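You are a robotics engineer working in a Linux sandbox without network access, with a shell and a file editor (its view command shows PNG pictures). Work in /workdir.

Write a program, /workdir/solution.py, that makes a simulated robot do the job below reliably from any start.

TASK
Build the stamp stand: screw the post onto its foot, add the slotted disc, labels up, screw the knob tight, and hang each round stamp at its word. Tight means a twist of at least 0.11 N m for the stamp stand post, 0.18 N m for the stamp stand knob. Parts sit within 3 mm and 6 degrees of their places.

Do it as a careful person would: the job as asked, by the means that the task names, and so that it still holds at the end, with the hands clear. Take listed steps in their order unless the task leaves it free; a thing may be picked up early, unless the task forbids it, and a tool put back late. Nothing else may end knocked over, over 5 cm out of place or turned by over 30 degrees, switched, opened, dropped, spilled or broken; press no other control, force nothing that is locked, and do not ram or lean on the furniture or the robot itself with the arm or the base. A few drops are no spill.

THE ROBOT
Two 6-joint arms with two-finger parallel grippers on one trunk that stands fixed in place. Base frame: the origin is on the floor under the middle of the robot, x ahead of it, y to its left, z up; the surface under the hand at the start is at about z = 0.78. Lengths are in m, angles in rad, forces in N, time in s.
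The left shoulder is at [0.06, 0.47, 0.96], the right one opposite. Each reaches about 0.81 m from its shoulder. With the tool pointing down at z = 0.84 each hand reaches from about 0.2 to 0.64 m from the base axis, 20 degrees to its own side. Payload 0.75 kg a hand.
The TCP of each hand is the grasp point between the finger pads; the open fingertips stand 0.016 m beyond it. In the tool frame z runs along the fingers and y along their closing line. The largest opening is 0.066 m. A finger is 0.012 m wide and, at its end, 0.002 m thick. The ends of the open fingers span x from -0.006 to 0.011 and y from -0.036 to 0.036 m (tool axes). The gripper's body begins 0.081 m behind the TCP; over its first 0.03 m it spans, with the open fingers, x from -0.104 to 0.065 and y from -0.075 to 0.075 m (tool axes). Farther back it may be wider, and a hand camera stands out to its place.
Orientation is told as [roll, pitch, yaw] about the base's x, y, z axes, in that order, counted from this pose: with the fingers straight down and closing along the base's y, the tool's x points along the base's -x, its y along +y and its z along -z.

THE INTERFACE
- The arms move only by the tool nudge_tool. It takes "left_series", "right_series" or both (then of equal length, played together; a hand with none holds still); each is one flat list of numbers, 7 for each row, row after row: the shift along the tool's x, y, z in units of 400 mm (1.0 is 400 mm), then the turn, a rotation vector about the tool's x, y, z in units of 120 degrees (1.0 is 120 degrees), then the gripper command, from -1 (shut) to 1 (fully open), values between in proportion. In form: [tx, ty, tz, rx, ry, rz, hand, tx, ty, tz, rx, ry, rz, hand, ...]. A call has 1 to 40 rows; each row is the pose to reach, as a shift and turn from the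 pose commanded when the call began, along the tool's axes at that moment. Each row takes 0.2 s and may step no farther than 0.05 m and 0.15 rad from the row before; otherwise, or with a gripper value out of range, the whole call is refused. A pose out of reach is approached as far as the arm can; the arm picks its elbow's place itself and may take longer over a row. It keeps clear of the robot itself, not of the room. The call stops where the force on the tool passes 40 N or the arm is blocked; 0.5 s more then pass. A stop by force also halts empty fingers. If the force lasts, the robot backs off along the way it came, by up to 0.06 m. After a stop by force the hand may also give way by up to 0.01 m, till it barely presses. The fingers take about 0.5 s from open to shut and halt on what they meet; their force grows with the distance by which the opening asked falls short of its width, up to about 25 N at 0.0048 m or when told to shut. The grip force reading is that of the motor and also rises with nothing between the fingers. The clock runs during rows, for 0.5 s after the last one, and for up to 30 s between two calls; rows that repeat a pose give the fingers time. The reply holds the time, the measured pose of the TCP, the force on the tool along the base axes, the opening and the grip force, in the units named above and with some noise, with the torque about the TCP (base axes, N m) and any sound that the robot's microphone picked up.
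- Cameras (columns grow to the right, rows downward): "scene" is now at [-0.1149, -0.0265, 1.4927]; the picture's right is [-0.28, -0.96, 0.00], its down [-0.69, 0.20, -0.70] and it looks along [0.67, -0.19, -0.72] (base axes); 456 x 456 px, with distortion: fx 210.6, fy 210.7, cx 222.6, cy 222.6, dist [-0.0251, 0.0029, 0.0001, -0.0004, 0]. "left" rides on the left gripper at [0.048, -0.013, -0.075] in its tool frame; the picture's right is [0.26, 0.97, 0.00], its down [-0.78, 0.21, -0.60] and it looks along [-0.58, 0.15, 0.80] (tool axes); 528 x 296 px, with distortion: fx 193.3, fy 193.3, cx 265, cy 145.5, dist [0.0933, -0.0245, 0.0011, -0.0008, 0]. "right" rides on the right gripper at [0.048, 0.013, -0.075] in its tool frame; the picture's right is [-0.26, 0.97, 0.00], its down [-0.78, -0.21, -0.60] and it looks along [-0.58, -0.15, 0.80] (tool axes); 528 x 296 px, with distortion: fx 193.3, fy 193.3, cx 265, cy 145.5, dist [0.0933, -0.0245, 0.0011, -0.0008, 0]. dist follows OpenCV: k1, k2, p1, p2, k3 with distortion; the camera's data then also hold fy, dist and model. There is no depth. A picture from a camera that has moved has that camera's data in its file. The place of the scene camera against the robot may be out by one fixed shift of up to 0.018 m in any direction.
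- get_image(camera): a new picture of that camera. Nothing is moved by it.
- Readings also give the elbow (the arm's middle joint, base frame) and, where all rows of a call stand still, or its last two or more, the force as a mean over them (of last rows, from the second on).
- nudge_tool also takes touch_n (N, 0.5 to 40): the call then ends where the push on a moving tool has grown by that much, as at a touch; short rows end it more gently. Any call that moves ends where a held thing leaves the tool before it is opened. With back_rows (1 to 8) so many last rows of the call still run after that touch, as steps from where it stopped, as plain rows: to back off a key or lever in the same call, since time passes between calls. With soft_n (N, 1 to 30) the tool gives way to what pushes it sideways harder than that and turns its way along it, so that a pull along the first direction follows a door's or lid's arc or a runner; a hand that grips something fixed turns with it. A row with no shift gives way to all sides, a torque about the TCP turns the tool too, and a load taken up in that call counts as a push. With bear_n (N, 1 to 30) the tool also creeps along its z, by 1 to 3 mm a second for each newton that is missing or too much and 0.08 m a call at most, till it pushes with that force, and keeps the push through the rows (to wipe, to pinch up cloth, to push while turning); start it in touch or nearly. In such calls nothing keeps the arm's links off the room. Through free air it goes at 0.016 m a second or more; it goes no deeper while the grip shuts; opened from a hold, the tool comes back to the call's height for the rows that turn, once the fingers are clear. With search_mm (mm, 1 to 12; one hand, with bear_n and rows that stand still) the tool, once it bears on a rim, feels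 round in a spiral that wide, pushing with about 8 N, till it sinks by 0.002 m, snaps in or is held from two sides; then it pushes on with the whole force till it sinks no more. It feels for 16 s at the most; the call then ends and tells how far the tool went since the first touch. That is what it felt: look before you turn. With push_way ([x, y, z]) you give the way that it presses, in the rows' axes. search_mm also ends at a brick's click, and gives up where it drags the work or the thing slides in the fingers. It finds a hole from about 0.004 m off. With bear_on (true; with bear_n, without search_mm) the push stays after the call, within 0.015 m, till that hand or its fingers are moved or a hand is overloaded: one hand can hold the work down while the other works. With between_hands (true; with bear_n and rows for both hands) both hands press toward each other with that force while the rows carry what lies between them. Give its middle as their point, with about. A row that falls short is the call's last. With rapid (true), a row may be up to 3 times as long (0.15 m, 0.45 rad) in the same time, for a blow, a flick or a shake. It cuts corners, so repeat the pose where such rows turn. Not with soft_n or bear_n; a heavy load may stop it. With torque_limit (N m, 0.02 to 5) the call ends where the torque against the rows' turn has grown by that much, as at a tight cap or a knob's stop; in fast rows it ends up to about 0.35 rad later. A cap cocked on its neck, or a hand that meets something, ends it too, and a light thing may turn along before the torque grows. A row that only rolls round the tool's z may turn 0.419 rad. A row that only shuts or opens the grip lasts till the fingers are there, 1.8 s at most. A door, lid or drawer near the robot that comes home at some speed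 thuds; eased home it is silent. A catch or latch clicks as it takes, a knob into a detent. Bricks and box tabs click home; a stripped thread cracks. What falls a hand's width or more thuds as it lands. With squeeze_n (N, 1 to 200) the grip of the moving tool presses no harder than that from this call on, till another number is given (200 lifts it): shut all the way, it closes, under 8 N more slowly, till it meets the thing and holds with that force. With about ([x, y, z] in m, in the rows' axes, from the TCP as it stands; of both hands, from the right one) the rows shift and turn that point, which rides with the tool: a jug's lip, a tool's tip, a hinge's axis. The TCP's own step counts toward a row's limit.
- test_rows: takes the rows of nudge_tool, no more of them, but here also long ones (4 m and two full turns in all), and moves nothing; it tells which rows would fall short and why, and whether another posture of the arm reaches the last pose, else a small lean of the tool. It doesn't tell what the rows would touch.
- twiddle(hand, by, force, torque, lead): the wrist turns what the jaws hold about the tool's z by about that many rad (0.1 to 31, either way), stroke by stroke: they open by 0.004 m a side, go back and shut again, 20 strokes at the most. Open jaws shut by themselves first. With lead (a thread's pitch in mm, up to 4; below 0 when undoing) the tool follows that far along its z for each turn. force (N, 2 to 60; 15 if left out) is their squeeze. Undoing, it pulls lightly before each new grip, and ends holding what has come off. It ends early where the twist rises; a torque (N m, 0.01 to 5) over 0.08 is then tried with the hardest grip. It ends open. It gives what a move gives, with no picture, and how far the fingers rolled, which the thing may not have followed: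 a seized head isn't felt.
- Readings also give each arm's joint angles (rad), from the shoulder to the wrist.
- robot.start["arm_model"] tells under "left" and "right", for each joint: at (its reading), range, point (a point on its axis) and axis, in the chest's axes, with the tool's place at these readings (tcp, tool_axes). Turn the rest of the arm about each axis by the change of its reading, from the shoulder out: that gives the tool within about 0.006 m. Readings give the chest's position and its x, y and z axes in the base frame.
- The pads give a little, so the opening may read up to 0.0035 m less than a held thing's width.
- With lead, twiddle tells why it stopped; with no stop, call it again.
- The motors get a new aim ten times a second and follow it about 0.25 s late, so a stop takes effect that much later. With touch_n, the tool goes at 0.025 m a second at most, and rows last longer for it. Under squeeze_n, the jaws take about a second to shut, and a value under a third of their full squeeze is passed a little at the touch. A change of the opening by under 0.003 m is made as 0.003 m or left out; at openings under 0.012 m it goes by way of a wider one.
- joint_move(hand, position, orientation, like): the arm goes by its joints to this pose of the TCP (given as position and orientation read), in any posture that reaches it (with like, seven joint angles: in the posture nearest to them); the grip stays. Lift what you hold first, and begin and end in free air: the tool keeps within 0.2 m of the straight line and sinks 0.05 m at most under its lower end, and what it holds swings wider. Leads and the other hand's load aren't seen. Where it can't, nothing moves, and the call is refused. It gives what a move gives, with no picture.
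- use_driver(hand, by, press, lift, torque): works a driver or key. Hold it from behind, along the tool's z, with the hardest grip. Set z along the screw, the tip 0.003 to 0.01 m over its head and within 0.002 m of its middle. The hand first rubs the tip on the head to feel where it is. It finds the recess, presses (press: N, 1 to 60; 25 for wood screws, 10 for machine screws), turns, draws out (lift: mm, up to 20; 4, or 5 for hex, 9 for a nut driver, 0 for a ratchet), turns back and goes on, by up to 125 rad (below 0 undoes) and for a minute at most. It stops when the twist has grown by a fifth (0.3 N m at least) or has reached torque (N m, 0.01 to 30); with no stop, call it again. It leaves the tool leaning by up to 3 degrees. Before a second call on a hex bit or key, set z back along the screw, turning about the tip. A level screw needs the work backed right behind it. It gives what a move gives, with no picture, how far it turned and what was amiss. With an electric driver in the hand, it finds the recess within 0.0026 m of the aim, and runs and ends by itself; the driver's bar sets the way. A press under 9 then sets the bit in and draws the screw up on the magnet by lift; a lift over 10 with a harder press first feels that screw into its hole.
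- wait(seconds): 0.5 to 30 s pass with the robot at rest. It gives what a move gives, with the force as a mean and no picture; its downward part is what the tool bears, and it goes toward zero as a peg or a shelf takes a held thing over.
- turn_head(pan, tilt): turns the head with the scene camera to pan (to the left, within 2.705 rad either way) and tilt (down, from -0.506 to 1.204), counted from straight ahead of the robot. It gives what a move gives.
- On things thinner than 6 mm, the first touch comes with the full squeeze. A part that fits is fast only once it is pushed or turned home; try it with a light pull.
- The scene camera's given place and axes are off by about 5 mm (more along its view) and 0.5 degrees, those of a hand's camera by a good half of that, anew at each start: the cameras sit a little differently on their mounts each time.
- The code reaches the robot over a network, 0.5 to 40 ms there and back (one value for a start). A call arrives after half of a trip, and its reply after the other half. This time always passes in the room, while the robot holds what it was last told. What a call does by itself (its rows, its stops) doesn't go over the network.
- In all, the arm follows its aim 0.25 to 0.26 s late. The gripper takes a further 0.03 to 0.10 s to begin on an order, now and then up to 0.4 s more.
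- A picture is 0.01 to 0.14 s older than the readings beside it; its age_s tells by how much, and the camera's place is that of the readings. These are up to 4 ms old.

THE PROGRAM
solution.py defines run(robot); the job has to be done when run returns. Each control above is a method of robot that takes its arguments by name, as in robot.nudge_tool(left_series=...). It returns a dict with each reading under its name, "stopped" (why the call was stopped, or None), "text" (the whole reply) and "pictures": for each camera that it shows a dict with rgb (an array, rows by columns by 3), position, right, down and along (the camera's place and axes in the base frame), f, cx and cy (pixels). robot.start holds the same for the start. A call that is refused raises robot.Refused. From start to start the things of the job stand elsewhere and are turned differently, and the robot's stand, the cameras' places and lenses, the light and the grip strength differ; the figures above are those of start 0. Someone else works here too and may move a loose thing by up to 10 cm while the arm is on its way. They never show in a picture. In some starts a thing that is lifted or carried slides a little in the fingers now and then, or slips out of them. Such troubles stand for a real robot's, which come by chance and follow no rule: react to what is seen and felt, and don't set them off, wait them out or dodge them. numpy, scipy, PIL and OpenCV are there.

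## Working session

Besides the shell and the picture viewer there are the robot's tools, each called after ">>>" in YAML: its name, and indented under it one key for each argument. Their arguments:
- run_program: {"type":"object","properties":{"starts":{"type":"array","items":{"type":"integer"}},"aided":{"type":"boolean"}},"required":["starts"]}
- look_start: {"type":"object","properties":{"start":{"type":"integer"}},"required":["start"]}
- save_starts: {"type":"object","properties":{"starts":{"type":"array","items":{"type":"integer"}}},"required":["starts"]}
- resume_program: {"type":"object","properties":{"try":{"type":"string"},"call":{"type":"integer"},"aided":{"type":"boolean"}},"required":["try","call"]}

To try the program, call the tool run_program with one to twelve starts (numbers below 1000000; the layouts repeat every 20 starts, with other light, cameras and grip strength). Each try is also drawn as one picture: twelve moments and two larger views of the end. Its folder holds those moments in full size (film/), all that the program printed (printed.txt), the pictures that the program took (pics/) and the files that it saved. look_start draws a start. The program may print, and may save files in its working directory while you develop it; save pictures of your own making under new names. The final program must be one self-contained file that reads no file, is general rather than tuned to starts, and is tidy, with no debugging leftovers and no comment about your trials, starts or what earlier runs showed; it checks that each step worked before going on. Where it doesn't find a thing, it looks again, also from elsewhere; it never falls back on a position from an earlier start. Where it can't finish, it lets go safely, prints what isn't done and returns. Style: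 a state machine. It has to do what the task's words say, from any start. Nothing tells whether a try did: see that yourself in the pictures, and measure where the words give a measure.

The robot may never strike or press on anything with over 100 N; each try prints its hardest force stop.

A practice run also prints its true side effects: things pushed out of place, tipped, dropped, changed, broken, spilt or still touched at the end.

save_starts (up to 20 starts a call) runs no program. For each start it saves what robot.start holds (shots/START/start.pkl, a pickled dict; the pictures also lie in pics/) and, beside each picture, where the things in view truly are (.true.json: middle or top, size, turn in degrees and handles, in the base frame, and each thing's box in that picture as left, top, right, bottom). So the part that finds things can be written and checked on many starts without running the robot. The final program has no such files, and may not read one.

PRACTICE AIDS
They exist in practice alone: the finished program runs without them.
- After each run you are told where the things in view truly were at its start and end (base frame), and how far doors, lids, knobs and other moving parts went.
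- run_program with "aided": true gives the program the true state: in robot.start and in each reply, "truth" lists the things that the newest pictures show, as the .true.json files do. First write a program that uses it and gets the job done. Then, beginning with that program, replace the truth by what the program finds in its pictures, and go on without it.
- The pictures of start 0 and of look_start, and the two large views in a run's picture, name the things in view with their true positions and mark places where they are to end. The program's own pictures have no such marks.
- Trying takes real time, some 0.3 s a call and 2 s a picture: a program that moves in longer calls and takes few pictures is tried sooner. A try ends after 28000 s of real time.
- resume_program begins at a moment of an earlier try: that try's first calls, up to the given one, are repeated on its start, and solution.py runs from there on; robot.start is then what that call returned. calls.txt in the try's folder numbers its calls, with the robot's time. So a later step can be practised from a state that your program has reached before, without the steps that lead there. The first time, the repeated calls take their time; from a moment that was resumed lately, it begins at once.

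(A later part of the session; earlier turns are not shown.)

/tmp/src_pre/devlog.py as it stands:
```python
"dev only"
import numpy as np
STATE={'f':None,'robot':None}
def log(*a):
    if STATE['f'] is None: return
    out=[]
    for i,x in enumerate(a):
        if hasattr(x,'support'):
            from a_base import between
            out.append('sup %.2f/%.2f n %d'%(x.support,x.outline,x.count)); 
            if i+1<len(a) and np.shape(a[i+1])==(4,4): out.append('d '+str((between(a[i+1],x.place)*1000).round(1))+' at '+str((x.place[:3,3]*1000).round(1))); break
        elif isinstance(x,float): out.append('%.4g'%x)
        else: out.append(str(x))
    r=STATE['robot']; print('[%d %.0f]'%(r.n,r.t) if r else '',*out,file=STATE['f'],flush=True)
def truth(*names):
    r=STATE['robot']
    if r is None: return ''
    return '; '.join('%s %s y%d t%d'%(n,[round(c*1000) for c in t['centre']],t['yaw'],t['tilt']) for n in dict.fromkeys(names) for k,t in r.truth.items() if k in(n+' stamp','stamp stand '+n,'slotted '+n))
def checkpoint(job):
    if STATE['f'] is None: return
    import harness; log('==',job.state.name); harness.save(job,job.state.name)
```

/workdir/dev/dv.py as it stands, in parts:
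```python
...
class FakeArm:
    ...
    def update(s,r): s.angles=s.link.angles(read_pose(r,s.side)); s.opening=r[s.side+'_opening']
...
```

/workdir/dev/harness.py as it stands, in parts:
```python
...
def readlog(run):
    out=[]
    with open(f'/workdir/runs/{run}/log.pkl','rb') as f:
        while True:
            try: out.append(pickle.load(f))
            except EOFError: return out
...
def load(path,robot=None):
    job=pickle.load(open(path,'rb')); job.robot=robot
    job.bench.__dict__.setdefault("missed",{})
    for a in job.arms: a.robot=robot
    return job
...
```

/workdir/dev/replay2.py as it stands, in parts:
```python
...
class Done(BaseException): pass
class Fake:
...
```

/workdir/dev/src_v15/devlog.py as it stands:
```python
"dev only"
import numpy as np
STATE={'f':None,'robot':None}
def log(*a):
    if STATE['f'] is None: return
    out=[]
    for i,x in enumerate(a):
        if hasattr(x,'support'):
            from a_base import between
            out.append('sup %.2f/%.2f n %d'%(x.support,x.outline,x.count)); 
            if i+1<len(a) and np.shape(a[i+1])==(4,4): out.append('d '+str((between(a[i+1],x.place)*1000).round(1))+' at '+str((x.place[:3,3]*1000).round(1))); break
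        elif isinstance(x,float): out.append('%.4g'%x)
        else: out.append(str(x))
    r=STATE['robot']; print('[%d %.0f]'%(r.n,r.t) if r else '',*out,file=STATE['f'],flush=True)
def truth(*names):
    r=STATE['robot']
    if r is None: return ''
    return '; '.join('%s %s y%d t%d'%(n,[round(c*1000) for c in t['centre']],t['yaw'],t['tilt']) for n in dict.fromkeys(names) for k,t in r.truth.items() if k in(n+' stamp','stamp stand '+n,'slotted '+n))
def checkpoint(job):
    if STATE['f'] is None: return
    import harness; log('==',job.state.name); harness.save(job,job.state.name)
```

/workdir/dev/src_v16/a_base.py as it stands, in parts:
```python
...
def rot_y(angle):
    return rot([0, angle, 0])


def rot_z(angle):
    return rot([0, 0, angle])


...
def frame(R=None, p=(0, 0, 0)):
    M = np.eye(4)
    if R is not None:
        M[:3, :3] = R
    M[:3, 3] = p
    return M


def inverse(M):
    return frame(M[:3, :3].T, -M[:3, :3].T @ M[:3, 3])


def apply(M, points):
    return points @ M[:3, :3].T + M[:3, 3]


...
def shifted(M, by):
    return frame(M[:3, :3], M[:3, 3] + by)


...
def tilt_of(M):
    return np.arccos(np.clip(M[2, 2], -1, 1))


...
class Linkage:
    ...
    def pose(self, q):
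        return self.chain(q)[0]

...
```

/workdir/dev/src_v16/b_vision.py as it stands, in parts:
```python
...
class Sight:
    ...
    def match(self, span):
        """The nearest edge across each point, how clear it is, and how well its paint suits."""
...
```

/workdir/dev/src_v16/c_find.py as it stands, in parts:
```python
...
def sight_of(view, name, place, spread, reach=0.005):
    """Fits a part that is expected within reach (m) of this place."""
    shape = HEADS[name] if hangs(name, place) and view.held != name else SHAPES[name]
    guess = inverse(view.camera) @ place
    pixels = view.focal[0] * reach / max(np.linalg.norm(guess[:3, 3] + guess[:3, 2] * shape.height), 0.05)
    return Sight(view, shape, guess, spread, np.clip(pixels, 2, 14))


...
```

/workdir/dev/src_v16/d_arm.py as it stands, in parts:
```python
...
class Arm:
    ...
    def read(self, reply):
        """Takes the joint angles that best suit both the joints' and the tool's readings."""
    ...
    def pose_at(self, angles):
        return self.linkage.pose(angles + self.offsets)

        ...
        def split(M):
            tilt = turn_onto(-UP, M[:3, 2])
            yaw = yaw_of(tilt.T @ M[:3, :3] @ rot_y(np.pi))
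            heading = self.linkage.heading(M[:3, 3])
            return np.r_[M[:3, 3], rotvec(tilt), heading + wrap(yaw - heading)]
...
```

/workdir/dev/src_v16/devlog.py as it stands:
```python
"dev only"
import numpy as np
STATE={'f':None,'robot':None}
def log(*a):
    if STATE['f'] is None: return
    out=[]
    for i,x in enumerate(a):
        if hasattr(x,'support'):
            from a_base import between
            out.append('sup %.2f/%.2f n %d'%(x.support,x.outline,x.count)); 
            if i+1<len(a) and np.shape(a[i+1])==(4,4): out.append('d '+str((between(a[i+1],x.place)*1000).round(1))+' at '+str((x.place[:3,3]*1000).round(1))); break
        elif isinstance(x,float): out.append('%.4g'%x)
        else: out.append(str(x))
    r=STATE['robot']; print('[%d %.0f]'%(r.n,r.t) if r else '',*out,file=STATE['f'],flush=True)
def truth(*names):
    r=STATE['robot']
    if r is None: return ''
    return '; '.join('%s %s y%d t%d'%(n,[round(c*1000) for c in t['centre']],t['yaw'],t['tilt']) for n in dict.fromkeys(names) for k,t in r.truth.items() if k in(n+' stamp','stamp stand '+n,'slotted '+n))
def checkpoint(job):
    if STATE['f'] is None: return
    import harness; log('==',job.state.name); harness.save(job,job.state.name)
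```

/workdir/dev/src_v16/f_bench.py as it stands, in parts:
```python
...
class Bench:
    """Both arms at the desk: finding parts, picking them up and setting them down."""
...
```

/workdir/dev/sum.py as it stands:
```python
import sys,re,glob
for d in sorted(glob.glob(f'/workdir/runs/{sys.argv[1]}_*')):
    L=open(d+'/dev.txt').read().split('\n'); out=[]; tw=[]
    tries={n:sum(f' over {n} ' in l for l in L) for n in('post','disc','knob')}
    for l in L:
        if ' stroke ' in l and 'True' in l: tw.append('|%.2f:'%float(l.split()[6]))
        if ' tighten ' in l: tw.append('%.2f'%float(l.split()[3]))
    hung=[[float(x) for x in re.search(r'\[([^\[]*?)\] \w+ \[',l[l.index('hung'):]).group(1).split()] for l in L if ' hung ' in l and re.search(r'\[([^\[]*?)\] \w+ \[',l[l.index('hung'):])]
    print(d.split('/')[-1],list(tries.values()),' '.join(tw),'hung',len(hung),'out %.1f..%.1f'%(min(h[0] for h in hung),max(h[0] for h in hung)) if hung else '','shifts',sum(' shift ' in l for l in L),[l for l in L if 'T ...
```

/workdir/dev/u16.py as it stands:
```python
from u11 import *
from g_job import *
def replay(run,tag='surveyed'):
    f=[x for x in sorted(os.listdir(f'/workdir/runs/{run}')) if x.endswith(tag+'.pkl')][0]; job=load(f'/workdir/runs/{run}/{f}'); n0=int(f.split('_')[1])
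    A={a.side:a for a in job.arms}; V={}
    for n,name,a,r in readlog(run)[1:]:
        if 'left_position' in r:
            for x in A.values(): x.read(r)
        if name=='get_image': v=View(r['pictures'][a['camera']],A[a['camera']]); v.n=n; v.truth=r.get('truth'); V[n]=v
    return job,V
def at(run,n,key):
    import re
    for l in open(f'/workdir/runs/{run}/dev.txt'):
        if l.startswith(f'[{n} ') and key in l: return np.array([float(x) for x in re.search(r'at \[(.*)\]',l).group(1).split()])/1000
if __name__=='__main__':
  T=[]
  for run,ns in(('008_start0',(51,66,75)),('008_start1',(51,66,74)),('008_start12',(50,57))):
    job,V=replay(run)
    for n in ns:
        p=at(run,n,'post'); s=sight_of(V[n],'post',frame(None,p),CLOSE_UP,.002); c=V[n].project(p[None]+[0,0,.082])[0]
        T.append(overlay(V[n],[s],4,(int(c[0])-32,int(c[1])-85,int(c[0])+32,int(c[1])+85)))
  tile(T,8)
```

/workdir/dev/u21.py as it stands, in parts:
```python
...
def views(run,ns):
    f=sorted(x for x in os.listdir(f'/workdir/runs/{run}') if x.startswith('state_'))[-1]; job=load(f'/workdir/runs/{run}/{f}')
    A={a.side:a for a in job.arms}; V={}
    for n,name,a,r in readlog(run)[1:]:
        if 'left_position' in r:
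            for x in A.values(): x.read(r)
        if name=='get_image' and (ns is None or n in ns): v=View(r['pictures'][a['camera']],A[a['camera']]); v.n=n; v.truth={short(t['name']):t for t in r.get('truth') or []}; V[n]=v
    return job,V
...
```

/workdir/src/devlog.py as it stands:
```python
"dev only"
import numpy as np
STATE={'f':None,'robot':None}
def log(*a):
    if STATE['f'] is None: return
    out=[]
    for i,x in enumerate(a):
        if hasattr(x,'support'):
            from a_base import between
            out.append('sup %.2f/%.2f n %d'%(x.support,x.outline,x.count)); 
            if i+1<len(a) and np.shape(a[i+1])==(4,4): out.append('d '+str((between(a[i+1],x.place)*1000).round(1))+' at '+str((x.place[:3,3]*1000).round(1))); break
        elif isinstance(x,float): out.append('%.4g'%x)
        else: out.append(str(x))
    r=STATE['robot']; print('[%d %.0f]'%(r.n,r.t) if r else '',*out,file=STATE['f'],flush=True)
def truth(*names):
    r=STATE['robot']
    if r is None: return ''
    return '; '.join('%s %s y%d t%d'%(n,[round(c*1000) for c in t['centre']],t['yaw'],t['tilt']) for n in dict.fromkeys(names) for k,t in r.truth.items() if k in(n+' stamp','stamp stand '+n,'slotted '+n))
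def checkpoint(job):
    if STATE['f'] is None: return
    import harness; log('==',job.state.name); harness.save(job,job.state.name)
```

View /workdir/v/a.png

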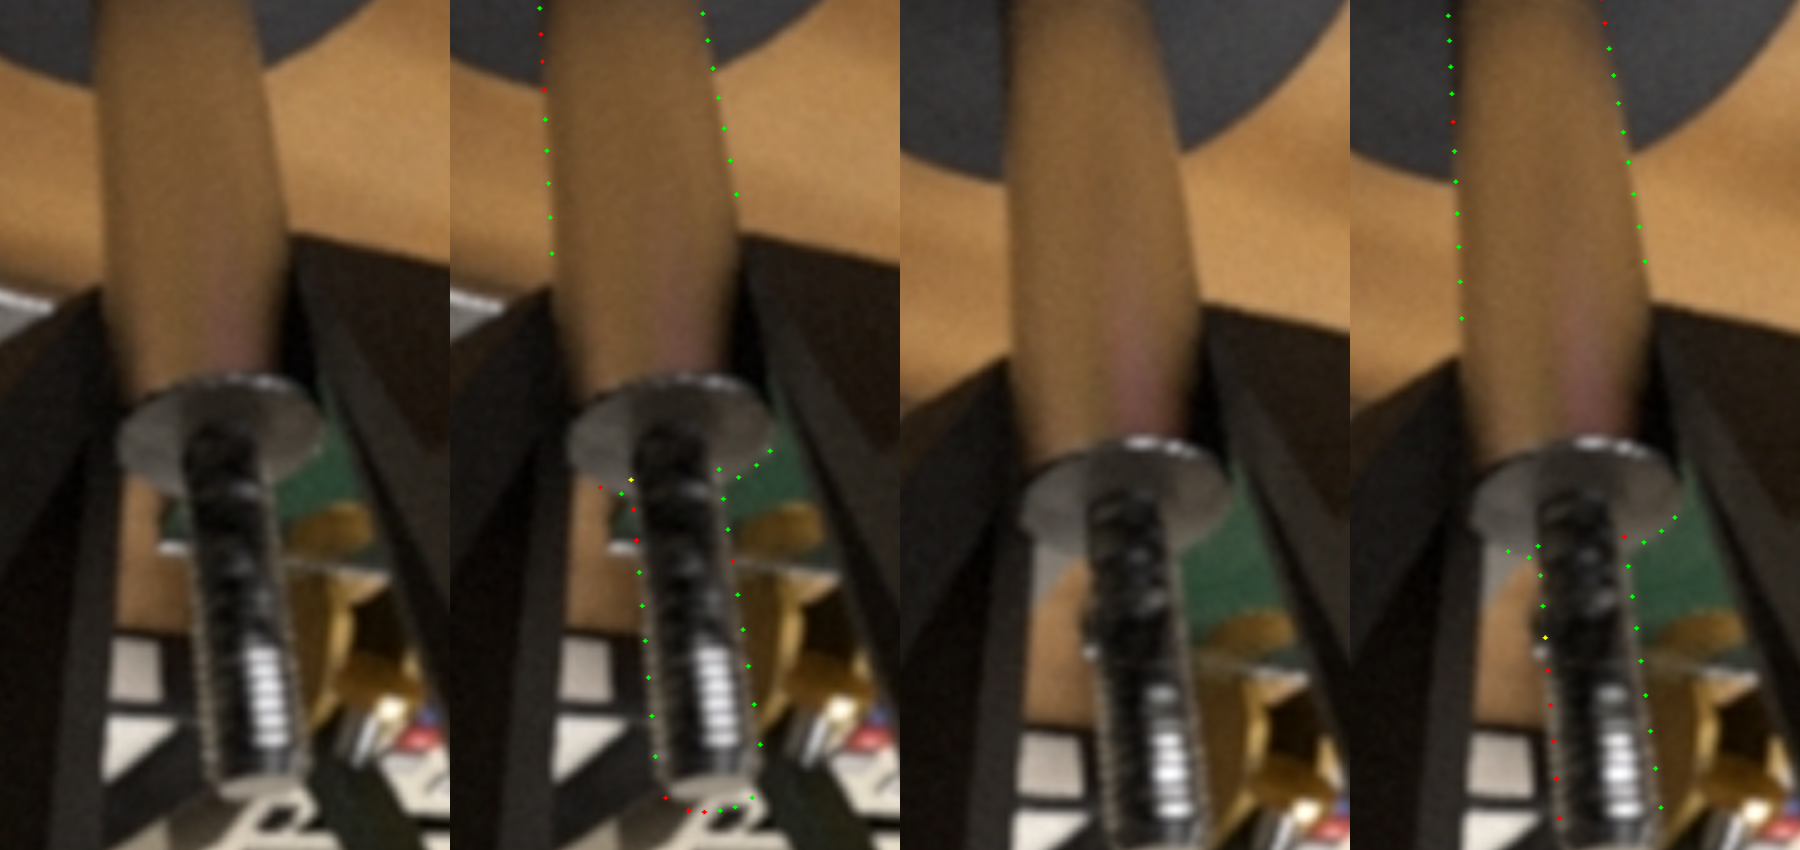

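```bash
cd /workdir; cat > dev/m18.py <<'E'
import re,glob,numpy as np
np.set_printoptions(precision=1,suppress=True,linewidth=200)
tot={}
for d in sorted(glob.glob('/workdir/runs/01[456]_*')):
    try: L=open(d+'/dev.txt').read().split('\n')
    except: continue
    prev=None
    for l in L:
        m=re.match(r'\[(\d+) \d+\] held (\w+) sup ([\d.]+)/([\d.]+) n (\d+) d \[(.*?)\]',l)
        if ' grip ' in l: prev='grip'
        if m:
            x=np.array([float(a) for a in m.group(6).split()]); k=m.group(2) if m.group(2) in('post','disc','knob') else 'stamp'
            tot.setdefault(k,[]).append((float(m.group(4)),*x))
            if np.linalg.norm(x[:3])>3 or np.linalg.norm(x[3:5])>50: print(d[-11:],prev,l[:110])
            prev=None
for k,v in tot.items():
    v=np.array(v); print(k,len(v),'outline pct',np.percentile(v[:,0],[1,10,50,90])*100,'abs med',np.median(abs(v[:,1:]),0),'p90',np.percentile(abs(v[:,1:]),90,axis=0))
E
python3 dev/m18.py
```

```text
015_start43 None [165 304] held disc sup 0.37/0.51 n 91 d [   1.9   -2.    -7.   -36.2   79.3 -245.2] at [ 363.4 -139.6  920.3]
015_start43 None [180 337] held disc sup 0.30/0.43 n 87 d [  -0.6   -0.3   -3.3  -79.5  193.1 -256.7] at [ 357.7 -140.   926.5]
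015_start43 None [193 363] held disc sup 0.38/0.46 n 87 d [ -2.1   0.6  -0.6 -37.8 128.4 118.5] at [ 357.2 -453.3  822.4]
015_start43 None [273 536] held knob sup 0.80/0.88 n 29 d [ -1.3  -0.2   0.6   4.8 119.   -0.3] at [ 357.  -138.2  913.8]
015_start43 None [275 539] held knob sup 0.88/0.94 n 30 d [  1.    0.4  -0.5  15.5 -79.   -0.3] at [ 358.9 -135.6  926.4]
016_start61 grip [59 112] held post sup 0.80/0.81 n 62 d [   7.2   -0.7    2.9  -17.  -118.9   -0.5] at [ 404.4 -195.2  830.5]
016_start61 None [79 135] held post sup 0.81/0.81 n 63 d [-4.2 -0.3 -0.  -1.4 64.8  0.6] at [ 397.1 -196.7  814.5]
016_start61 None [81 138] held post sup 0.78/0.78 n 58 d [ -8.6   0.7   0.1  15.2 137.5   0.6] at [ 391.  -204.1  823.2]
016_start61 None [86 145] held post sup 0.74/0.75 n 57 d [  0.2  -0.3  -4.   -7.7 -33.    0.1] at [ 398.8 -197.8  809.2]
016_start61 None [88 146] held post sup 0.77/0.78 n 57 d [-1.3  0.2  3.3 12.1 80.1  0. ] at [ 396.8 -198.5  825.5]
016_start61 None [95 154] held post sup 0.70/0.71 n 54 d [-4.3  0.2 -0.  -2.7 68.1 -0.5] at [ 397.6 -199.   805.6]
016_start61 None [275 436] held knob sup 0.77/0.83 n 28 d [ -0.3  -0.3  -0.8   6.6 170.5  -0.8] at [ 382.1 -211.7  913. ]
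016_start61 grip [545 866] held credit sup 0.72/0.81 n 45 d [  3.7  -0.7   1.3 -18.6 -69.3  -0.4] at [ 420.6 -117.1  862.8]
016_start64 grip [219 346] held knob sup 0.90/0.95 n 30 d [-0.6 -0.3  0.4 12.7 62.5 -0.9] at [ 436.4 -193.3  929.2]
016_start64 grip [514 804] held due sup 0.76/0.78 n 73 d [  2.6  -0.8   3.2 -17.2 -21.5   0.1] at [401.2 -11.7 808.2]
016_start68 grip [399 617] held posted sup 0.86/0.93 n 45 d [  3.3  -0.8  -1.1 -20.3 -68.6  -0.9] at [ 437.9 -134.9  857.1]
016_start68 grip [488 763] held credit sup 0.70/0.81 n 74 d [ 0.3  0.  -6.3 -2.   0.1  0.1] at [ 293.7 -266.9  857. ]
016_start73 None [242 326] held knob sup 0.87/0.88 n 31 d [  0.9   0.   -0.3   3.4 -55.7   0.5] at [ 452.7 -231.2  913.8]
016_start76 grip [178 291] held disc sup 0.96/0.97 n 98 d [ -0.   -0.3  -3.6   2.1  -5.5 114.4] at [ 459.4 -147.3  923.2]
016_start77 None [250 376] held knob sup 0.66/0.79 n 26 d [ -1.1  -0.2   0.9  -5.3 190.8   0.4] at [ 362.2 -176.2  914.9]
016_start79 None [72 127] held post sup 0.73/0.74 n 64 d [ -0.1   0.   -4.5  -6.6 -29.3  -0.1] at [ 317.7 -122.   801.2]
016_start79 grip [364 571] held credit sup 0.80/0.87 n 45 d [  3.2  -1.1   1.3 -25.9 -62.5  -0.9] at [ 272.6 -217.5  864.2]
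post 56 outline pct [53.9 69.5 79.  89. ] abs med [ 0.6  0.2  0.2  2.7 11.8  0.1] p90 [ 2.5  0.7  1.  10.2 41.5  0.5]
disc 49 outline pct [ 40.4  94.8  99.  100. ] abs med [0.1 0.  0.1 1.1 1.2 1.9] p90 [  0.7   0.3   0.6   7.1   8.3 133.7]
knob 53 outline pct [ 80.   85.2  95.  100. ] abs med [ 0.2  0.1  0.1  2.5 10.2  0. ] p90 [ 0.6  0.3  0.6 11.4 53.1  0.4]
stamp 146 outline pct [70.3 80.  91.  98. ] abs med [0.4 0.5 0.3 9.7 6.9 0. ] p90 [ 0.9  1.1  1.  18.3 13.8  0.1]
```

```bash
cd /workdir; cat > dev/m19.py <<'E'
from u21 import *
import re
cases=[('016_start61',545,'credit'),('016_start64',514,'due'),('016_start68',399,'posted'),('016_start68',488,'credit'),('016_start76',178,'disc'),('016_start79',72,'post'),('016_start79',364,'credit'),('016_start64',219,'knob'),('016_start77',250,'knob'),('016_start61',275,'knob')]
T=[]
for run,n,name in cases:
    job,V=views(run,range(n-12,n+1)); L=open(f'/workdir/runs/{run}/dev.txt').read().split('\n')
    print(run,n,name)
    for k,v in V.items():
        t=v.truth.get(name)
        if t:
            tool=v.arm.pose_at(v.angles); print('   ',k,t['centre'],t['tilt'],'in tool',apply(inverse(tool),np.array(t['centre']))*1000,'open',v.opening)
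    for l in L:
        m=re.match(r'\[(\d+) ',l)
        if m and n<=int(m.group(1))<n+14: print('      ',l[:200])
E
cd dev; python3 m19.py
```

```text
016_start61 545 credit
    536 [0.263, 0.022, 0.814] 0 in tool [ 12.01 322.98 132.71] open 0.0323
    538 [0.263, 0.022, 0.814] 0 in tool [ 1.51  3.81 74.67] open 0.0323
    540 [0.263, 0.022, 0.814] 0 in tool [ 4.54  1.59 33.1 ] open 0.0323
    545 [0.416, -0.118, 0.898] 0 in tool [ 4.1  -2.01 33.49] open 0.0203
       [545 866] held credit sup 0.72/0.81 n 45 d [  3.7  -0.7   1.3 -18.6 -69.3  -0.4] at [ 420.6 -117.1  862.8]
       [545 866] locate disc sup 0.93/1.00 n 68 d [-0.3 -0.9 -0.4 -3.2 -1.4 -2. ] at [ 381.3 -212.   885.7]
       [548 871] glide 0 [-0.4  -0.08  0.63]
       [549 873] in [-0.62 -0.75 22.32] credit [403, -152, 896] y-17 t4; disc [379, -214, 897] y-165 t0
       [553 878] locate credit sup 0.89/0.90 n 37 d [-0.8 -0.5  0.2 -0.5  0.8 -0. ] at [ 404.5 -149.4  839. ]
       [553 878] locate disc sup 0.96/1.00 n 75 d [ 0.   0.1  0.2 -4.5 -1.4  2.1] at [ 381.3 -211.9  885.8]
       [553 878] hung credit [-0.84  0.44  0.  ] credit [403, -152, 876] y-17 t0; disc [379, -214, 897] y-165 t0
       [553 878] == CHECK
016_start64 514 due
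    503 [0.551, 0.026, 0.814] 0 in tool [ 4.17  0.29 76.12] open 0.0324
    505 [0.551, 0.026, 0.814] 0 in tool [ 8.31 -0.5  36.44] open 0.0324
    514 [0.404, -0.015, 0.844] 2 in tool [ 9.88 -0.5  37.07] open 0.0202
       [514 804] held due sup 0.76/0.78 n 73 d [  2.6  -0.8   3.2 -17.2 -21.5   0.1] at [401.2 -11.7 808.2]
       [519 810] locate due sup 0.83/0.83 n 85 d [ -2.3   0.1  -1.2   3.5 -18.8   0. ] at [411.8 -25.2 778.8]
       [522 819] locate due sup 0.83/0.85 n 67 d [-2.4  0.6  1.5  8.8  2.  -0. ] at [410.9 -22.9 780.3]
       [524 821] locate due sup 0.87/0.93 n 71 d [ 0.3 -0.6 -0.4  8.9 -3.  -0. ] at [410.5 -23.5 779.9]
016_start68 399 posted
    389 [0.283, -0.317, 0.814] 0 in tool [211.89 -63.01 138.18] open 0.0324
    391 [0.283, -0.317, 0.814] 0 in tool [13.27  2.82 77.63] open 0.0324
    393 [0.283, -0.317, 0.814] 0 in tool [11.99  2.27 38.05] open 0.0324
    399 [0.427, -0.138, 0.89] 0 in tool [ 8.77 -6.96 38.36] open 0.0202
       [399 617] held posted sup 0.86/0.93 n 45 d [  3.3  -0.8  -1.1 -20.3 -68.6  -0.9] at [ 437.9 -134.9  857.1]
       [399 617] locate disc sup 1.00/1.00 n 55 d [-0.2 -0.6  0.2 -0.4  2.5  1.2] at [ 340.2 -177.1  886.5]
       [402 622] glide 0 [ 1.21  1.48 -1.43]
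       [403 624] in [ 0.11  0.57 22.17] posted [392, -152, 895] y-136 t4; disc [331, -180, 897] y7 t0
       [407 630] locate posted sup 0.93/0.95 n 37 d [-0.3 -1.   1.1 -1.5 -1.3 -0. ] at [ 400.5 -149.   840.9]
       [407 630] locate disc sup 1.00/1.00 n 76 d [-0.1  0.2  0.2 -2.5  1.7  0.7] at [ 340.  -177.   886.8]
       [407 630] hung posted [-0.89 -0.81  0.89] posted [392, -153, 876] y-136 t0; disc [331, -180, 897] y7 t0
       [407 630] == HANG_STAMP
       [407 630] take final 0.4902 0
       [409 634] locate final sup 0.78/0.89 n 68 d [-0.1  0.3 -0.  -4.8 -2.5  0. ] at [268.8 -35.2 780. ]
       [411 636] locate final sup 0.71/0.93 n 70 d [ 0.1  0.1  0.2 -1.3 -4.  -0. ] at [268.9 -35.1 780.2]
016_start68 488 credit
    479 [0.412, 0.047, 0.814] 0 in tool [-208.57    1.07  136.55] open 0.0324
    481 [0.412, 0.047, 0.814] 0 in tool [16.78  1.45 70.75] open 0.0324
    483 [0.412, 0.047, 0.814] 0 in tool [19.08  2.58 33.65] open 0.0324
    488 [0.284, -0.271, 0.892] 1 in tool [17.65 -9.54 39.98] open 0.0202
       [488 763] held credit sup 0.70/0.81 n 74 d [ 0.3  0.  -6.3 -2.   0.1  0.1] at [ 293.7 -266.9  857. ]
       [488 763] locate disc sup 1.00/1.00 n 36 d [-0.2 -0.7  0.4  1.2  3.1 -2.6] at [ 340.8 -176.9  886.5]
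       [491 768] glide 0 [-0.59 -0.5   1.68]
       [492 770] in [-1.11  0.37 22.81] credit [300, -239, 898] y-92 t0; disc [331, -180, 897] y7 t0
       [496 774] locate credit sup 0.90/0.97 n 37 d [ 0.6  0.9  0.4  0.9 -0.2 -0. ] at [ 309.5 -236.   840.1]
       [496 774] locate disc sup 1.00/1.00 n 41 d [-0.2 -0.6 -0.4  0.3  2.9  0.6] at [ 340.9 -177.6  886.2]
       [496 774] hung credit [-1.25  0.45  0.77] credit [300, -239, 876] y-92 t0; disc [331, -180, 897] y7 t0
       [496 774] == CHECK
016_start76 178 disc
    167 [0.449, -0.476, 0.79] 0 in tool [-402.11 -155.28  262.42] open 0.0322
    170 [0.449, -0.476, 0.79] 0 in tool [ 216.62 -249.57  162.53] open 0.037
    172 [0.449, -0.476, 0.79] 0 in tool [11.03 -3.59 54.31] open 0.037
    174 [0.449, -0.476, 0.79] 0 in tool [ 9.64 -3.73 12.17] open 0.037
    178 [0.458, -0.152, 0.934] 0 in tool [ 7.76 -3.12 15.91] open 0.0252
       [178 291] held disc sup 0.96/0.97 n 98 d [ -0.   -0.3  -3.6   2.1  -5.5 114.4] at [ 459.4 -147.3  923.2]
       [181 295] glide 0 [-0.22  0.31 -1.95]
       [181 295] over disc disc [458, -152, 930] y-43 t0; post [458, -152, 860] y-132 t0
       [183 296] held disc sup 0.97/0.98 n 98 d [ 0.   0.  -0.  -0.1 -0.1  0.7] at [ 460.1 -147.5  914.6]
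       [183 296] short 0.03702 [ 0.06 -0.47  0.03] [0.3, 1.0, -1.7] disc [458, -152, 925] y-43 t0; post [458, -152, 860] y-132 t0
       [185 298] held disc sup 0.99/1.00 n 99 d [-0.1  0.1  0.2  4.3 -0.2 12. ] at [ 460.3 -147.3  886.4]
       [185 298] short 3.145 [ 0.27 -0.32  3.33] [8.8, 6.3, 7.4] disc [458, -152, 897] y-42 t0; post [458, -152, 860] y-132 t0
       [189 303] locate disc sup 0.98/0.98 n 124 d [-0.  -0.1 -1.3  4.4 -4.2  0.2] at [ 460.1 -147.1  886.3]
       [189 303] placed disc [458, -152, 897] y-42 t0; post [458, -152, 860] y-132 t0
       [189 303] == PLACE_KNOB
       [189 303] take knob 1.018 22
       [191 307] locate knob sup 0.74/1.00 n 49 d [-0.2 -1.8 -1.3  1.3 -1.8 -0. ] at [298.7 133.5 778.7]
016_start79 72 post
    70 [0.317, -0.126, 0.866] 1 in tool [ 7.43 -2.13 23.88] open 0.0186
    72 [0.317, -0.126, 0.865] 0 in tool [ 8.71 -1.88 22.88] open 0.0186
       [72 127] held post sup 0.73/0.74 n 64 d [ -0.1   0.   -4.5  -6.6 -29.3  -0.1] at [ 317.7 -122.   801.2]
       [72 127] locate foot sup 0.90/0.91 n 45 d [ 0.4  0.  -0.3 -3.7  3.4 -0. ] at [ 316.1 -123.9  778.8]
       [72 127] short 3.769 [ 1.58  1.9  -0.4 ] [1.1, 2.1, 6.5] post [317, -126, 865] y-88 t0; foot [317, -126, 797] y-97 t0
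       [76 131] locate post sup 0.87/0.89 n 73 d [ 0.5  0.3  0.4 -3.2  2.9  0. ] at [ 316.2 -123.4  806.5]
       [76 131] placed post [317, -126, 865] y-88 t0; foot [317, -126, 797] y-97 t0
       [76 131] == SCREW_POST
       [78 138] locate post sup 0.82/0.88 n 77 d [-0.3  0.  -0.2  1.9  2.2 -0. ] at [ 316.  -123.6  806.3]
       [80 140] locate post sup 0.89/0.90 n 77 d [ 0.2 -0.4  0.2 -1.9 -0.5  0. ] at [ 316.4 -123.6  806.5]
       [83 145] stroke 0.41 False 2.695 0.07 [1.7, 1.8, 12.9] post [317, -126, 864] y-40 t0; foot [317, -126, 797] y-97 t0; disc [357, -459, 790] y-41 t0
016_start79 364 credit
    356 [0.329, -0.001, 0.814] 0 in tool [  52.81 -124.06  134.62] open 0.0323
    358 [0.329, -0.001, 0.814] 0 in tool [ 3.02 -2.81 77.53] open 0.0323
    360 [0.329, -0.001, 0.814] 0 in tool [ 3.54 -2.09 33.33] open 0.0323
    364 [0.274, -0.218, 0.898] 0 in tool [-0.6   0.57 34.03] open 0.0201
       [364 571] held credit sup 0.80/0.87 n 45 d [  3.2  -1.1   1.3 -25.9 -62.5  -0.9] at [ 272.6 -217.5  864.2]
       [364 571] locate disc sup 1.00/1.00 n 25 d [ 0.5 -0.6  0.9 -2.5  2.2 -0.5] at [ 316.8 -122.8  886.5]
       [367 576] glide 0 [ 0.04 -0.53 -0.17]
       [368 578] in [ 0.25  0.07 21.33] credit [287, -185, 895] y126 t4; disc [317, -126, 897] y10 t0
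       [372 583] locate credit sup 0.92/0.93 n 37 d [-1.1 -0.3  0.6 -1.5 -5.2 -0. ] at [ 286.8 -182.2  840.3]
       [372 583] locate disc sup 1.00/1.00 n 62 d [-0.1  0.3 -0.   4.1 -0.3  0.5] at [ 316.5 -122.7  886.4]
       [372 583] hung credit [-0.98 -0.3   0.67] credit [287, -185, 876] y126 t0; disc [317, -126, 897] y10 t0
       [372 583] == HANG_STAMP
       [372 583] take void 0.9103 12
       [375 594] locate void sup 0.83/0.95 n 77 d [ 0.7 -0.8 -0.5 11.4 -7.7  0. ] at [ 451.8 -135.3  779.3]
       [377 596] locate void sup 0.82/0.96 n 82 d [-0.3 -0.3 -0.6  9.6 -6.5  0. ] at [ 451.9 -135.7  778.7]
016_start64 219 knob
    208 [0.351, 0.002, 0.789] 0 in tool [ 5.59 -4.82 52.23] open 0.0408
    210 [0.351, 0.002, 0.789] 0 in tool [ 6.96 -2.97  9.86] open 0.0408
    219 [0.437, -0.199, 0.939] 0 in tool [ 7.97 -5.21  9.45] open 0.0286
       [219 346] held knob sup 0.90/0.95 n 30 d [-0.6 -0.3  0.4 12.7 62.5 -0.9] at [ 436.4 -193.3  929.2]
       [219 346] locate disc sup 0.99/0.99 n 122 d [ 0.3 -0.1  0.2  1.4 -3.1  1.2] at [ 436.7 -190.5  886.6]
       [228 358] glide 2 [-0.64 -0.05 -0.17]
       [228 358] over knob knob [436, -196, 930] y-157 t4; disc [437, -196, 897] y-122 t0
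       [230 360] held knob sup 0.76/0.83 n 30 d [ -0.4   0.2   0.1  -1.4 -15.   -0. ] at [ 435.9 -190.7  914.2]
       [230 360] locate disc sup 0.99/1.00 n 117 d [-0.3  0.2 -0.2  2.4 -3.  -1.3] at [ 436.3 -190.6  886.4]
       [230 360] short 0.5052 [-0.45 -0.11  0.79] [5.5, 5.7, 4.3] knob [436, -197, 924] y-157 t0; disc [437, -197, 897] y-123 t0
       [232 361] held knob sup 0.79/0.87 n 30 d [  0.1   0.    0.1  -1.1 -12.   -0.1] at [ 436.  -190.6  914.3]
       [232 361] locate disc sup 0.99/1.00 n 114 d [ 0.1 -0.   0.   1.6 -1.5  0.2] at [ 436.4 -190.6  886.4]
       [232 361] short 4.827 [-0.43 -0.05  4.86] [-2.3, -1.3, 1.0] knob [437, -197, 924] y-157 t0; disc [437, -196, 897] y-123 t0
016_start77 250 knob
    250 [0.36, -0.183, 0.924] 0 in tool [10.58 -3.54  7.16] open 0.0279
       [250 376] held knob sup 0.66/0.79 n 26 d [ -1.1  -0.2   0.9  -5.3 190.8   0.4] at [ 362.2 -176.2  914.9]
       [250 376] locate disc sup 0.99/0.99 n 116 d [ 0.2 -0.3  0.1 -5.5  3.   0.9] at [ 363.1 -175.7  886. ]
       [250 376] short 1.051 [-0.86 -0.46  1.86] [-1.6, 2.8, 0.9] knob [360, -183, 924] y-166 t0; disc [360, -183, 897] y30 t0
       [252 380] held knob sup 0.86/0.87 n 26 d [ 0.1  0.1  0.1 -0.5 -9.9 -0. ] at [ 362.8 -174.7  914.3]
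       [252 380] locate disc sup 0.98/1.00 n 117 d [ 0.3  0.3 -0.  -7.1  5.  12.5] at [ 363.  -175.3  886. ]
       [252 380] short 5.196 [-0.19  0.63  5.29] [0.4, 0.2, 6.9] knob [360, -182, 924] y-163 t0; disc [360, -183, 897] y31 t0
       [256 384] locate knob sup 0.87/0.89 n 49 d [ 0.4  0.5  0.  -0.1  0.8  0. ] at [ 362.9 -174.7  913.5]
       [256 384] placed knob [360, -182, 924] y-163 t0; disc [360, -183, 897] y31 t0
       [256 384] == SCREW_KNOB
       [258 390] locate knob sup 0.95/0.96 n 49 d [-1.9  0.2  0.1 -5.3  0.2  0. ] at [ 361.4 -175.9  913.6]
       [260 392] locate knob sup 0.83/0.94 n 49 d [ 0.3  0.3 -0.  -3.8  1.   0. ] at [ 361.4 -175.5  913.5]
016_start61 275 knob
    266 [0.38, -0.215, 0.939] 1 in tool [ 6.38 -0.83  9.01] open 0.0288
    273 [0.38, -0.214, 0.924] 0 in tool [ 6.73 -0.77  8.14] open 0.0288
    275 [0.38, -0.214, 0.924] 0 in tool [ 6.77 -0.77  8.24] open 0.0288
       [275 436] held knob sup 0.77/0.83 n 28 d [ -0.3  -0.3  -0.8   6.6 170.5  -0.8] at [ 382.1 -211.7  913. ]
       [275 436] locate disc sup 0.96/0.99 n 119 d [ 0.   0.   0.  -0.1 -3.  -0.3] at [ 382.3 -211.7  885.8]
       [275 436] short 5.166 [-0.21 -0.09  4.26] [-2.0, -2.0, -2.6] knob [380, -214, 924] y-4 t0; disc [380, -214, 897] y-164 t0
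       [279 440] locate knob sup 0.80/0.82 n 49 d [ 0.6  0.5 -1.2 -5.1  5.3 -0.1] at [ 382.5 -210.9  912.1]
       [279 440] placed knob [380, -213, 924] y-4 t0; disc [380, -214, 897] y-164 t0
       [279 440] == SCREW_KNOB
       [281 446] locate knob sup 0.93/0.96 n 49 d [-1.6  0.7 -0.3 -3.3 -2.1 -0. ] at [ 380.9 -211.4  911.8]
       [283 448] locate knob sup 0.89/0.93 n 45 d [ 0.8 -0.   0.9 -0.4 -2.7  0. ] at [ 381.4 -210.9  912.7]
       [287 455] stroke 0.41 False 2.688 0.08 [-1.4, -1.9, 7.7] knob [380, -213, 923] y46 t0; foot [380, -213, 797] y-89 t0; disc [380, -214, 897] y-164 t0
```

```bash
cd /workdir; cat dev/replay2.py; cat dev/ed1.py; nproc; free -g
```

```text
"replays each state of a run with the present sources, as far as the calls agree; writes dev/re_RUN.txt"
from harness import *
import devlog,g_job
class Done(BaseException): pass
class Fake:
    class Refused(Exception): pass
    def __init__(s,L): s.L={x[0]:x for x in L}; s.n=0; s.t=0; s.start=L[0][3]; s.truth={}
    def __getattr__(s,name):
        if name.startswith('_'): raise AttributeError(name)
        def call(**k):
            s.n+=1
            while name!='get_image' and s.n in s.L and s.L[s.n][1]!=name and s.L[s.n][1]!='get_image': s.n+=1
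            if name!='get_image' and s.n in s.L and s.L[s.n][1]=='get_image': s.n-=1; return s.last
            while name=='get_image' and s.n in s.L and s.L[s.n][1]!=name and s.n<s.end: s.n+=1; s.feed()
            if s.n not in s.L or s.n>s.end: raise Done(s.n)
            r=s.L[s.n][3]; s.t=r.get('time_s',s.t)
            if name!='get_image': s.last=r
            for t in r.get('truth') or []: s.truth[t['name']]=t
            return r
        return call
    def feed(s):
        for m in(s.n-1,s.n):
            r=s.L.get(m,[0,0,0,{}])[3]
            if 'left_position' in r:
                for a in s.job.arms: a.read(r)
only=sys.argv[1].split(',')
for run in sys.argv[2:]:
    R=Fake(readlog(run)); devlog.STATE.update(f=open(f're_{run}.txt','w'),robot=R)
    F=sorted(x for x in os.listdir(f'/workdir/runs/{run}') if x.startswith('state_'))
    for f in F:
        if only!=['all'] and f[11:-4] not in only: continue
        R.job=job=load(f'/workdir/runs/{run}/{f}',R); R.n=int(f.split('_')[1]); R.end=min([m for m in(int(x.split('_')[1]) for x in F) if m>R.n]+[10**6]); first=[1]
        def cp(j):
            if not first: raise Done()
            first.pop(); devlog.log('==',j.state.name)
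        g_job.checkpoint=cp
        try: job.run()
        except Done: pass
import re
def sub(f,a,b,n=1):
    s=open('/workdir/src/'+f).read(); assert s.count(a)==n,(f,a,s.count(a)); open('/workdir/src/'+f,'w').write(s.replace(a,b))
def cut(f,a,b,new):
    s=open('/workdir/src/'+f).read(); i=s.index(a); j=s.index(b,i) if b else len(s); open('/workdir/src/'+f,'w').write(s[:i]+new+s[j:])
2
               total        used        free      shared  buff/cache   available
Mem:               3           0           2           0           0           3
Swap:              0           0           0
```

```bash
cd /workdir/dev; cat > m20.py <<'E'
"collects held views with their expected places"
import sys,pickle
runs=sys.argv[1:]
sys.argv=['x','PLACE_POST,PLACE_DISC,PLACE_KNOB,HANG_STAMP,RECOVER']
exec(open('replay2.py').read().split('only=')[0])
import f_bench,copy
old=f_bench.Bench.look_at_held
for run in runs:
    OUT=[]
    def new(self,arm,strict=False):
        look=arm.look
        def l2():
            v=look(); t={k:v_ for k,v_ in arm.robot.truth.items() if arm.held in k and k.split()[-1] in(arm.held,'stamp')}
            OUT.append((arm.robot.n,arm.held,arm.pose.copy(),arm.hold.copy(),list(t.values()))); return v
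        arm.look=l2
        try: return old(self,arm,strict)
        finally: del arm.look
    f_bench.Bench.look_at_held=new
    R=Fake(readlog(run)); devlog.STATE.update(f=open(f'/tmp/re_{run}.txt','w'),robot=R)
    F=sorted(x for x in os.listdir(f'/workdir/runs/{run}') if x.startswith('state_'))
    for f in F:
        if f[11:-4] not in sys.argv[1].split(','): continue
        R.job=job=load(f'/workdir/runs/{run}/{f}',R); R.n=int(f.split('_')[1]); R.end=min([m for m in(int(x.split('_')[1]) for x in F) if m>R.n]+[10**6]); first=[1]
        def cp(j):
            if not first: raise Done()
            first.pop()
        g_job.checkpoint=cp
        try: job.run()
        except Done: pass
    pickle.dump(OUT,open(f'held_{run}.pkl','wb')); print(run,len(OUT),flush=True)
E
(timeout 560 python3 m20.py 016_start61 016_start64 016_start68 016_start73 016_start14 > /tmp/a.txt 2>&1 &) ; timeout 560 python3 m20.py 016_start76 016_start77 016_start78 016_start79 ; sleep 30; cat /tmp/a.txt
```

```text
016_start76 22
016_start77 25
016_start78 20
016_start79 21
PLACE_POST: the post has swung in the fingers
016_start61 32
016_start64 22
016_start68 20
016_start73 23
016_start14 20
```

```bash
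cd /workdir/dev; cat > m21.py <<'E'
from u21 import *
import glob
def variants(view,name,pose,hold):
    places=[shifted(pose@PADS@frame(rot_y(swing))@inverse(PADS)@hold,-slide*UP) for slide in (0,0.005,0.01) for swing in (0,-0.06,0.06,-0.13,0.13,-0.22,0.22)]
    first=sight_of(view,name,places[0],HELD,.001)
    out=[('first',first)]
    turns=np.array([0,1,-1,2,-2,3,-3,4,-4,5])*np.pi/50 if name=='disc' else [0]
    for tag,sp in(('loose',SLIPPED),('tight',[.002,.002,.003,.015,.03,.05])):
        for p,t in itertools.product(places,turns):
            if name=='disc' and first.outline>.92: break
            out.append((tag,sight_of(view,name,p@frame(rot_z(t)),sp,.004)))
    return [(tag,s.outline,s.count,s.place) for tag,s in out]
for run in sys.argv[1:]:
    H=pickle.load(open(f'held_{run}.pkl','rb')); job,V=views(run,[h[0] for h in H]); R=[]
    for n,name,pose,hold,t in H:
        v=V[n]; v.held=name
        R.append((run,n,name,pose@hold,v.truth.get(name),variants(v,name,pose,hold)))
    pickle.dump(R,open(f'heldfits_{run}.pkl','wb')); print(run,flush=True)
E
(timeout 560 python3 m21.py 016_start61 016_start64 016_start68 016_start73 016_start14 > /tmp/a.txt 2>&1 &) ; time timeout 560 python3 m21.py 016_start76 016_start77 016_start78 016_start79 ; sleep 40; cat /tmp/a.txt
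```

```text
016_start76
016_start77
016_start78
016_start79
016_start61
016_start64
016_start68
016_start73
016_start14
real	0m43.617s
user	0m42.810s
sys	0m0.213s
```

```bash
cd /workdir/dev; cat > m22.py <<'E'
import pickle,glob,sys; sys.path.insert(0,'/workdir/src')
from f_bench import *
np.set_printoptions(precision=1,suppress=True,linewidth=200)
R=[r for f in sorted(glob.glob('heldfits_*.pkl')) for r in pickle.load(open(f,'rb'))]
def choose(r,tag,pen,gain=.06):
    run,n,name,exp,t,F=r; best=F[0]
    sc=lambda f:f[1]-pen*tilt_of(inverse(exp)@f[3])
    for f in F[1:]:
        if f[0]!=tag: continue
        if best[1]>.92: break
        if sc(f)>sc(best)+gain and f[2]>.7*best[2]: best=f
    return best
for tag,pen in(('none',0),('loose',0),('loose',.8),('loose',1.5),('tight',0),('tight',.8),('tight',1.5)):
    E={}; bad=[]
    for r in R:
        run,n,name,exp,t,F=r
        if not t or run=='016_start61' and 59<n<110: continue
        b=choose(r,tag,pen); k=name if name in('post','disc','knob') else 'stamp'
        h={'post':.058,'disc':.01,'knob':.009,'stamp':.0347}[k]
        e=(np.degrees(tilt_of(b[3]))-t['tilt'],(apply(b[3],h*UP)[2]-t['centre'][2])*1000)
        E.setdefault(k,[]).append(e)
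        if abs(e[0])>3 or abs(e[1])>2.6: bad.append(f'{run[-2:]}/{n} {name} {e[0]:.0f}deg {e[1]:.1f}mm')
    print(tag,pen,{k:np.sqrt(np.mean(np.array(v)**2,0)) for k,v in E.items()},bad)
E
python3 m22.py
```

```text
none 0 {'post': array([0.7, 0.9]), 'stamp': array([0.5, 1.1]), 'disc': array([0.4, 1. ]), 'knob': array([1. , 1.1])} ['64/514 due -1deg -4.5mm', '68/488 credit -0deg 5.3mm']
loose 0 {'post': array([1.5, 1.4]), 'stamp': array([0.9, 0.9]), 'disc': array([0.3, 0.9]), 'knob': array([2.7, 1.1])} ['61/59 post 7deg 1.1mm', '61/275 knob 9deg -2.1mm', '61/545 credit 4deg -0.6mm', '64/219 knob 4deg -0.8mm', '68/399 posted 4deg 1.7mm', '73/242 knob 3deg -1.2mm', '77/250 knob 11deg -0.3mm', '79/72 post 2deg -5.9mm', '79/364 credit 4deg 0.8mm']
loose 0.8 {'post': array([0.7, 1.4]), 'stamp': array([0.5, 0.9]), 'disc': array([0.3, 0.9]), 'knob': array([1. , 1.1])} ['79/72 post 2deg -5.9mm']
loose 1.5 {'post': array([0.7, 1.4]), 'stamp': array([0.5, 0.9]), 'disc': array([0.3, 0.9]), 'knob': array([1. , 1.1])} ['79/72 post 2deg -5.9mm']
tight 0 {'post': array([1.5, 1.4]), 'stamp': array([0.9, 0.9]), 'disc': array([0.3, 0.9]), 'knob': array([1.7, 1.1])} ['61/59 post 7deg 1.6mm', '61/273 knob 3deg -1.0mm', '61/545 credit 4deg -0.7mm', '68/399 posted 4deg 1.7mm', '77/250 knob 7deg -1.1mm', '79/72 post 2deg -6.0mm', '79/364 credit 4deg 0.8mm']
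tight 0.8 {'post': array([0.7, 1.4]), 'stamp': array([0.6, 0.9]), 'disc': array([0.3, 0.9]), 'knob': array([1. , 1.1])} ['79/72 post 2deg -6.0mm', '79/364 credit 3deg 0.5mm']
tight 1.5 {'post': array([0.7, 1.4]), 'stamp': array([0.5, 0.9]), 'disc': array([0.3, 0.9]), 'knob': array([1. , 1.1])} ['79/72 post 2deg -6.0mm']
```

```bash
cd /workdir; python3 dev/sum.py 016 | cut -c1-330; python3 dev/sum.py 015 | cut -c1-330; cat dev/m16.py
```

```text
016_start14 [1, 1, 1] |-0.20: 0.18 0.15 0.19 0.16 0.24 |-0.14: 0.21 0.18 0.31 0.41 hung 10 out -1.5..-0.0 shifts 1 []
016_start61 [6, 1, 1] |-0.15: 0.15 0.15 0.19 0.18 |-0.23: -0.03 0.15 0.19 0.23 0.26 0.41 hung 10 out -1.8..-0.3 shifts 1 ['[95 154] TROUBLE the post has swung in the fingers']
016_start64 [1, 1, 1] |-0.17: 0.19 0.19 |-0.19: 0.23 0.41 hung 10 out -1.5..-0.7 shifts 3 []
016_start68 [1, 1, 1] |-0.22: 0.15 0.17 0.23 |-0.02: 0.04 0.18 0.20 0.26 0.37 hung 10 out -1.3..-0.7 shifts 1 []
016_start73 [1, 1, 3] |-0.13: 0.10 0.18 0.17 0.17 0.13 0.18 0.16 0.15 0.15 0.15 0.10 0.11 0.12 0.19 0.11 0.10 0.19 0.12 0.13 0.15 0.19 |-0.14: 0.17 0.14 0.22 0.21 0.16 0.10 0.01 0.08 0.16 0.31 0.37 hung 10 out -1.5..0.4 shifts 0 []
016_start76 [1, 1, 1] |-0.23: 0.15 0.17 0.19 0.22 |-0.19: 0.23 0.21 0.36 hung 11 out -1.9..1.8 shifts 3 []
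016_start77 [1, 3, 1] |-0.16: 0.14 0.15 0.15 0.18 0.15 0.18 0.25 |-0.14: 0.25 0.33 hung 10 out -1.9..0.6 shifts 2 []
016_start78 [1, 1, 1] |-0.21: 0.06 0.12 0.14 0.13 0.15 0.14 0.18 0.15 0.09 0.12 0.20 0.12 |0.01: 0.07 0.19 0.26 0.36 hung 10 out -1.5..0.6 shifts 1 []
016_start79 [1, 1, 1] |-0.24: 0.15 0.18 0.11 0.10 0.17 0.18 0.12 0.15 0.22 |-0.17: 0.22 0.25 0.17 0.13 0.28 0.34 hung 10 out -1.7..0.8 shifts 2 []
015_start14 [0, 0, 0]  hung 0  shifts 0 []
015_start40 [1, 1, 1] |-0.19: 0.22 0.20 |-0.15: 0.30 0.43 hung 9 out -1.6..-0.1 shifts 1 ['[247 544] TROUBLE the disc is not where it was']
015_start41 [0, 0, 0]  hung 0  shifts 0 []
015_start43 [4, 5, 2] |-0.25: 0.14 0.23 |-0.19: 0.22 0.31 hung 10 out -1.2..0.1 shifts 2 ['[186 350] TROUBLE the disc does not go onto the stud']
015_start44 [0, 0, 0]  hung 0  shifts 0 []
015_start47 [1, 4, 1] |-0.21: 0.18 0.24 |-0.22: 0.21 0.37 hung 10 out -1.7..-0.6 shifts 3 []
015_start48 [0, 0, 0]  hung 0  shifts 0 []
015_start50 [1, 1, 1] |-0.13: 0.20 0.18 |-0.24: 0.31 0.48 hung 10 out -1.6..0.6 shifts 0 []
015_start52 [1, 1, 1] |-0.19: 0.19 0.21 |-0.21: 0.22 0.39 hung 10 out -1.8..-0.5 shifts 1 []
015_start53 [0, 0, 0]  hung 0  shifts 0 []
015_start56 [0, 0, 0]  hung 0  shifts 0 []
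015_start57 [0, 0, 0]  hung 0  shifts 0 []
from harness import *
import glob,re
def short(n): return n.replace('stamp stand ','').replace('slotted ','')
for d in sorted(glob.glob(f'/workdir/runs/{sys.argv[1]}_*')):
    run=d.split('/')[-1]; L=readlog(run); F=sorted(x for x in os.listdir(d) if x.startswith('state_')); T={}
    back=[];fwd=[];ff=[];rows=[]
    st=lambda n:[f[11:-4] for f in F if int(f[6:10])<n][-1]
    for n,name,k,r in L[1:]:
        for t in r.get('truth') or []: T[short(t['name'])]=t
        if not st(n).startswith('SCREW') or 'right_moment' not in r: continue
        s=np.array(k.get('right_series',[0]*7)).reshape(-1,7); roll=s[-1,5]*2.094
        if roll<-1: back.append(r['right_moment'][2])
        if roll>2 and not r['stopped']: fwd.append(r['right_moment'][2])
        if roll>.05: ff.append(r['right_finger_force'])
        if .05<roll<.2 or r['stopped']: rows.append((st(n)[6],'*' if r['stopped'] else '',(T['post']['yaw']-T['foot']['yaw']+180)%360-180,(T['knob']['yaw']-T['post']['yaw']+180)%360-180,T['foot']['yaw']))
    print(run,'back %.3f fwd %.3f force %.1f'%(np.mean(back),np.mean(fwd),np.median(ff)),'| post',' '.join('%s%d'%(r[1],r[2]) for r in rows if r[0]=='P'),'| knob',' '.join('%s%d/%d'%(r[1],r[2],r[3]) for r in rows if r[0]=='K'),'foot',rows[0][4],rows[-1][4])
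```

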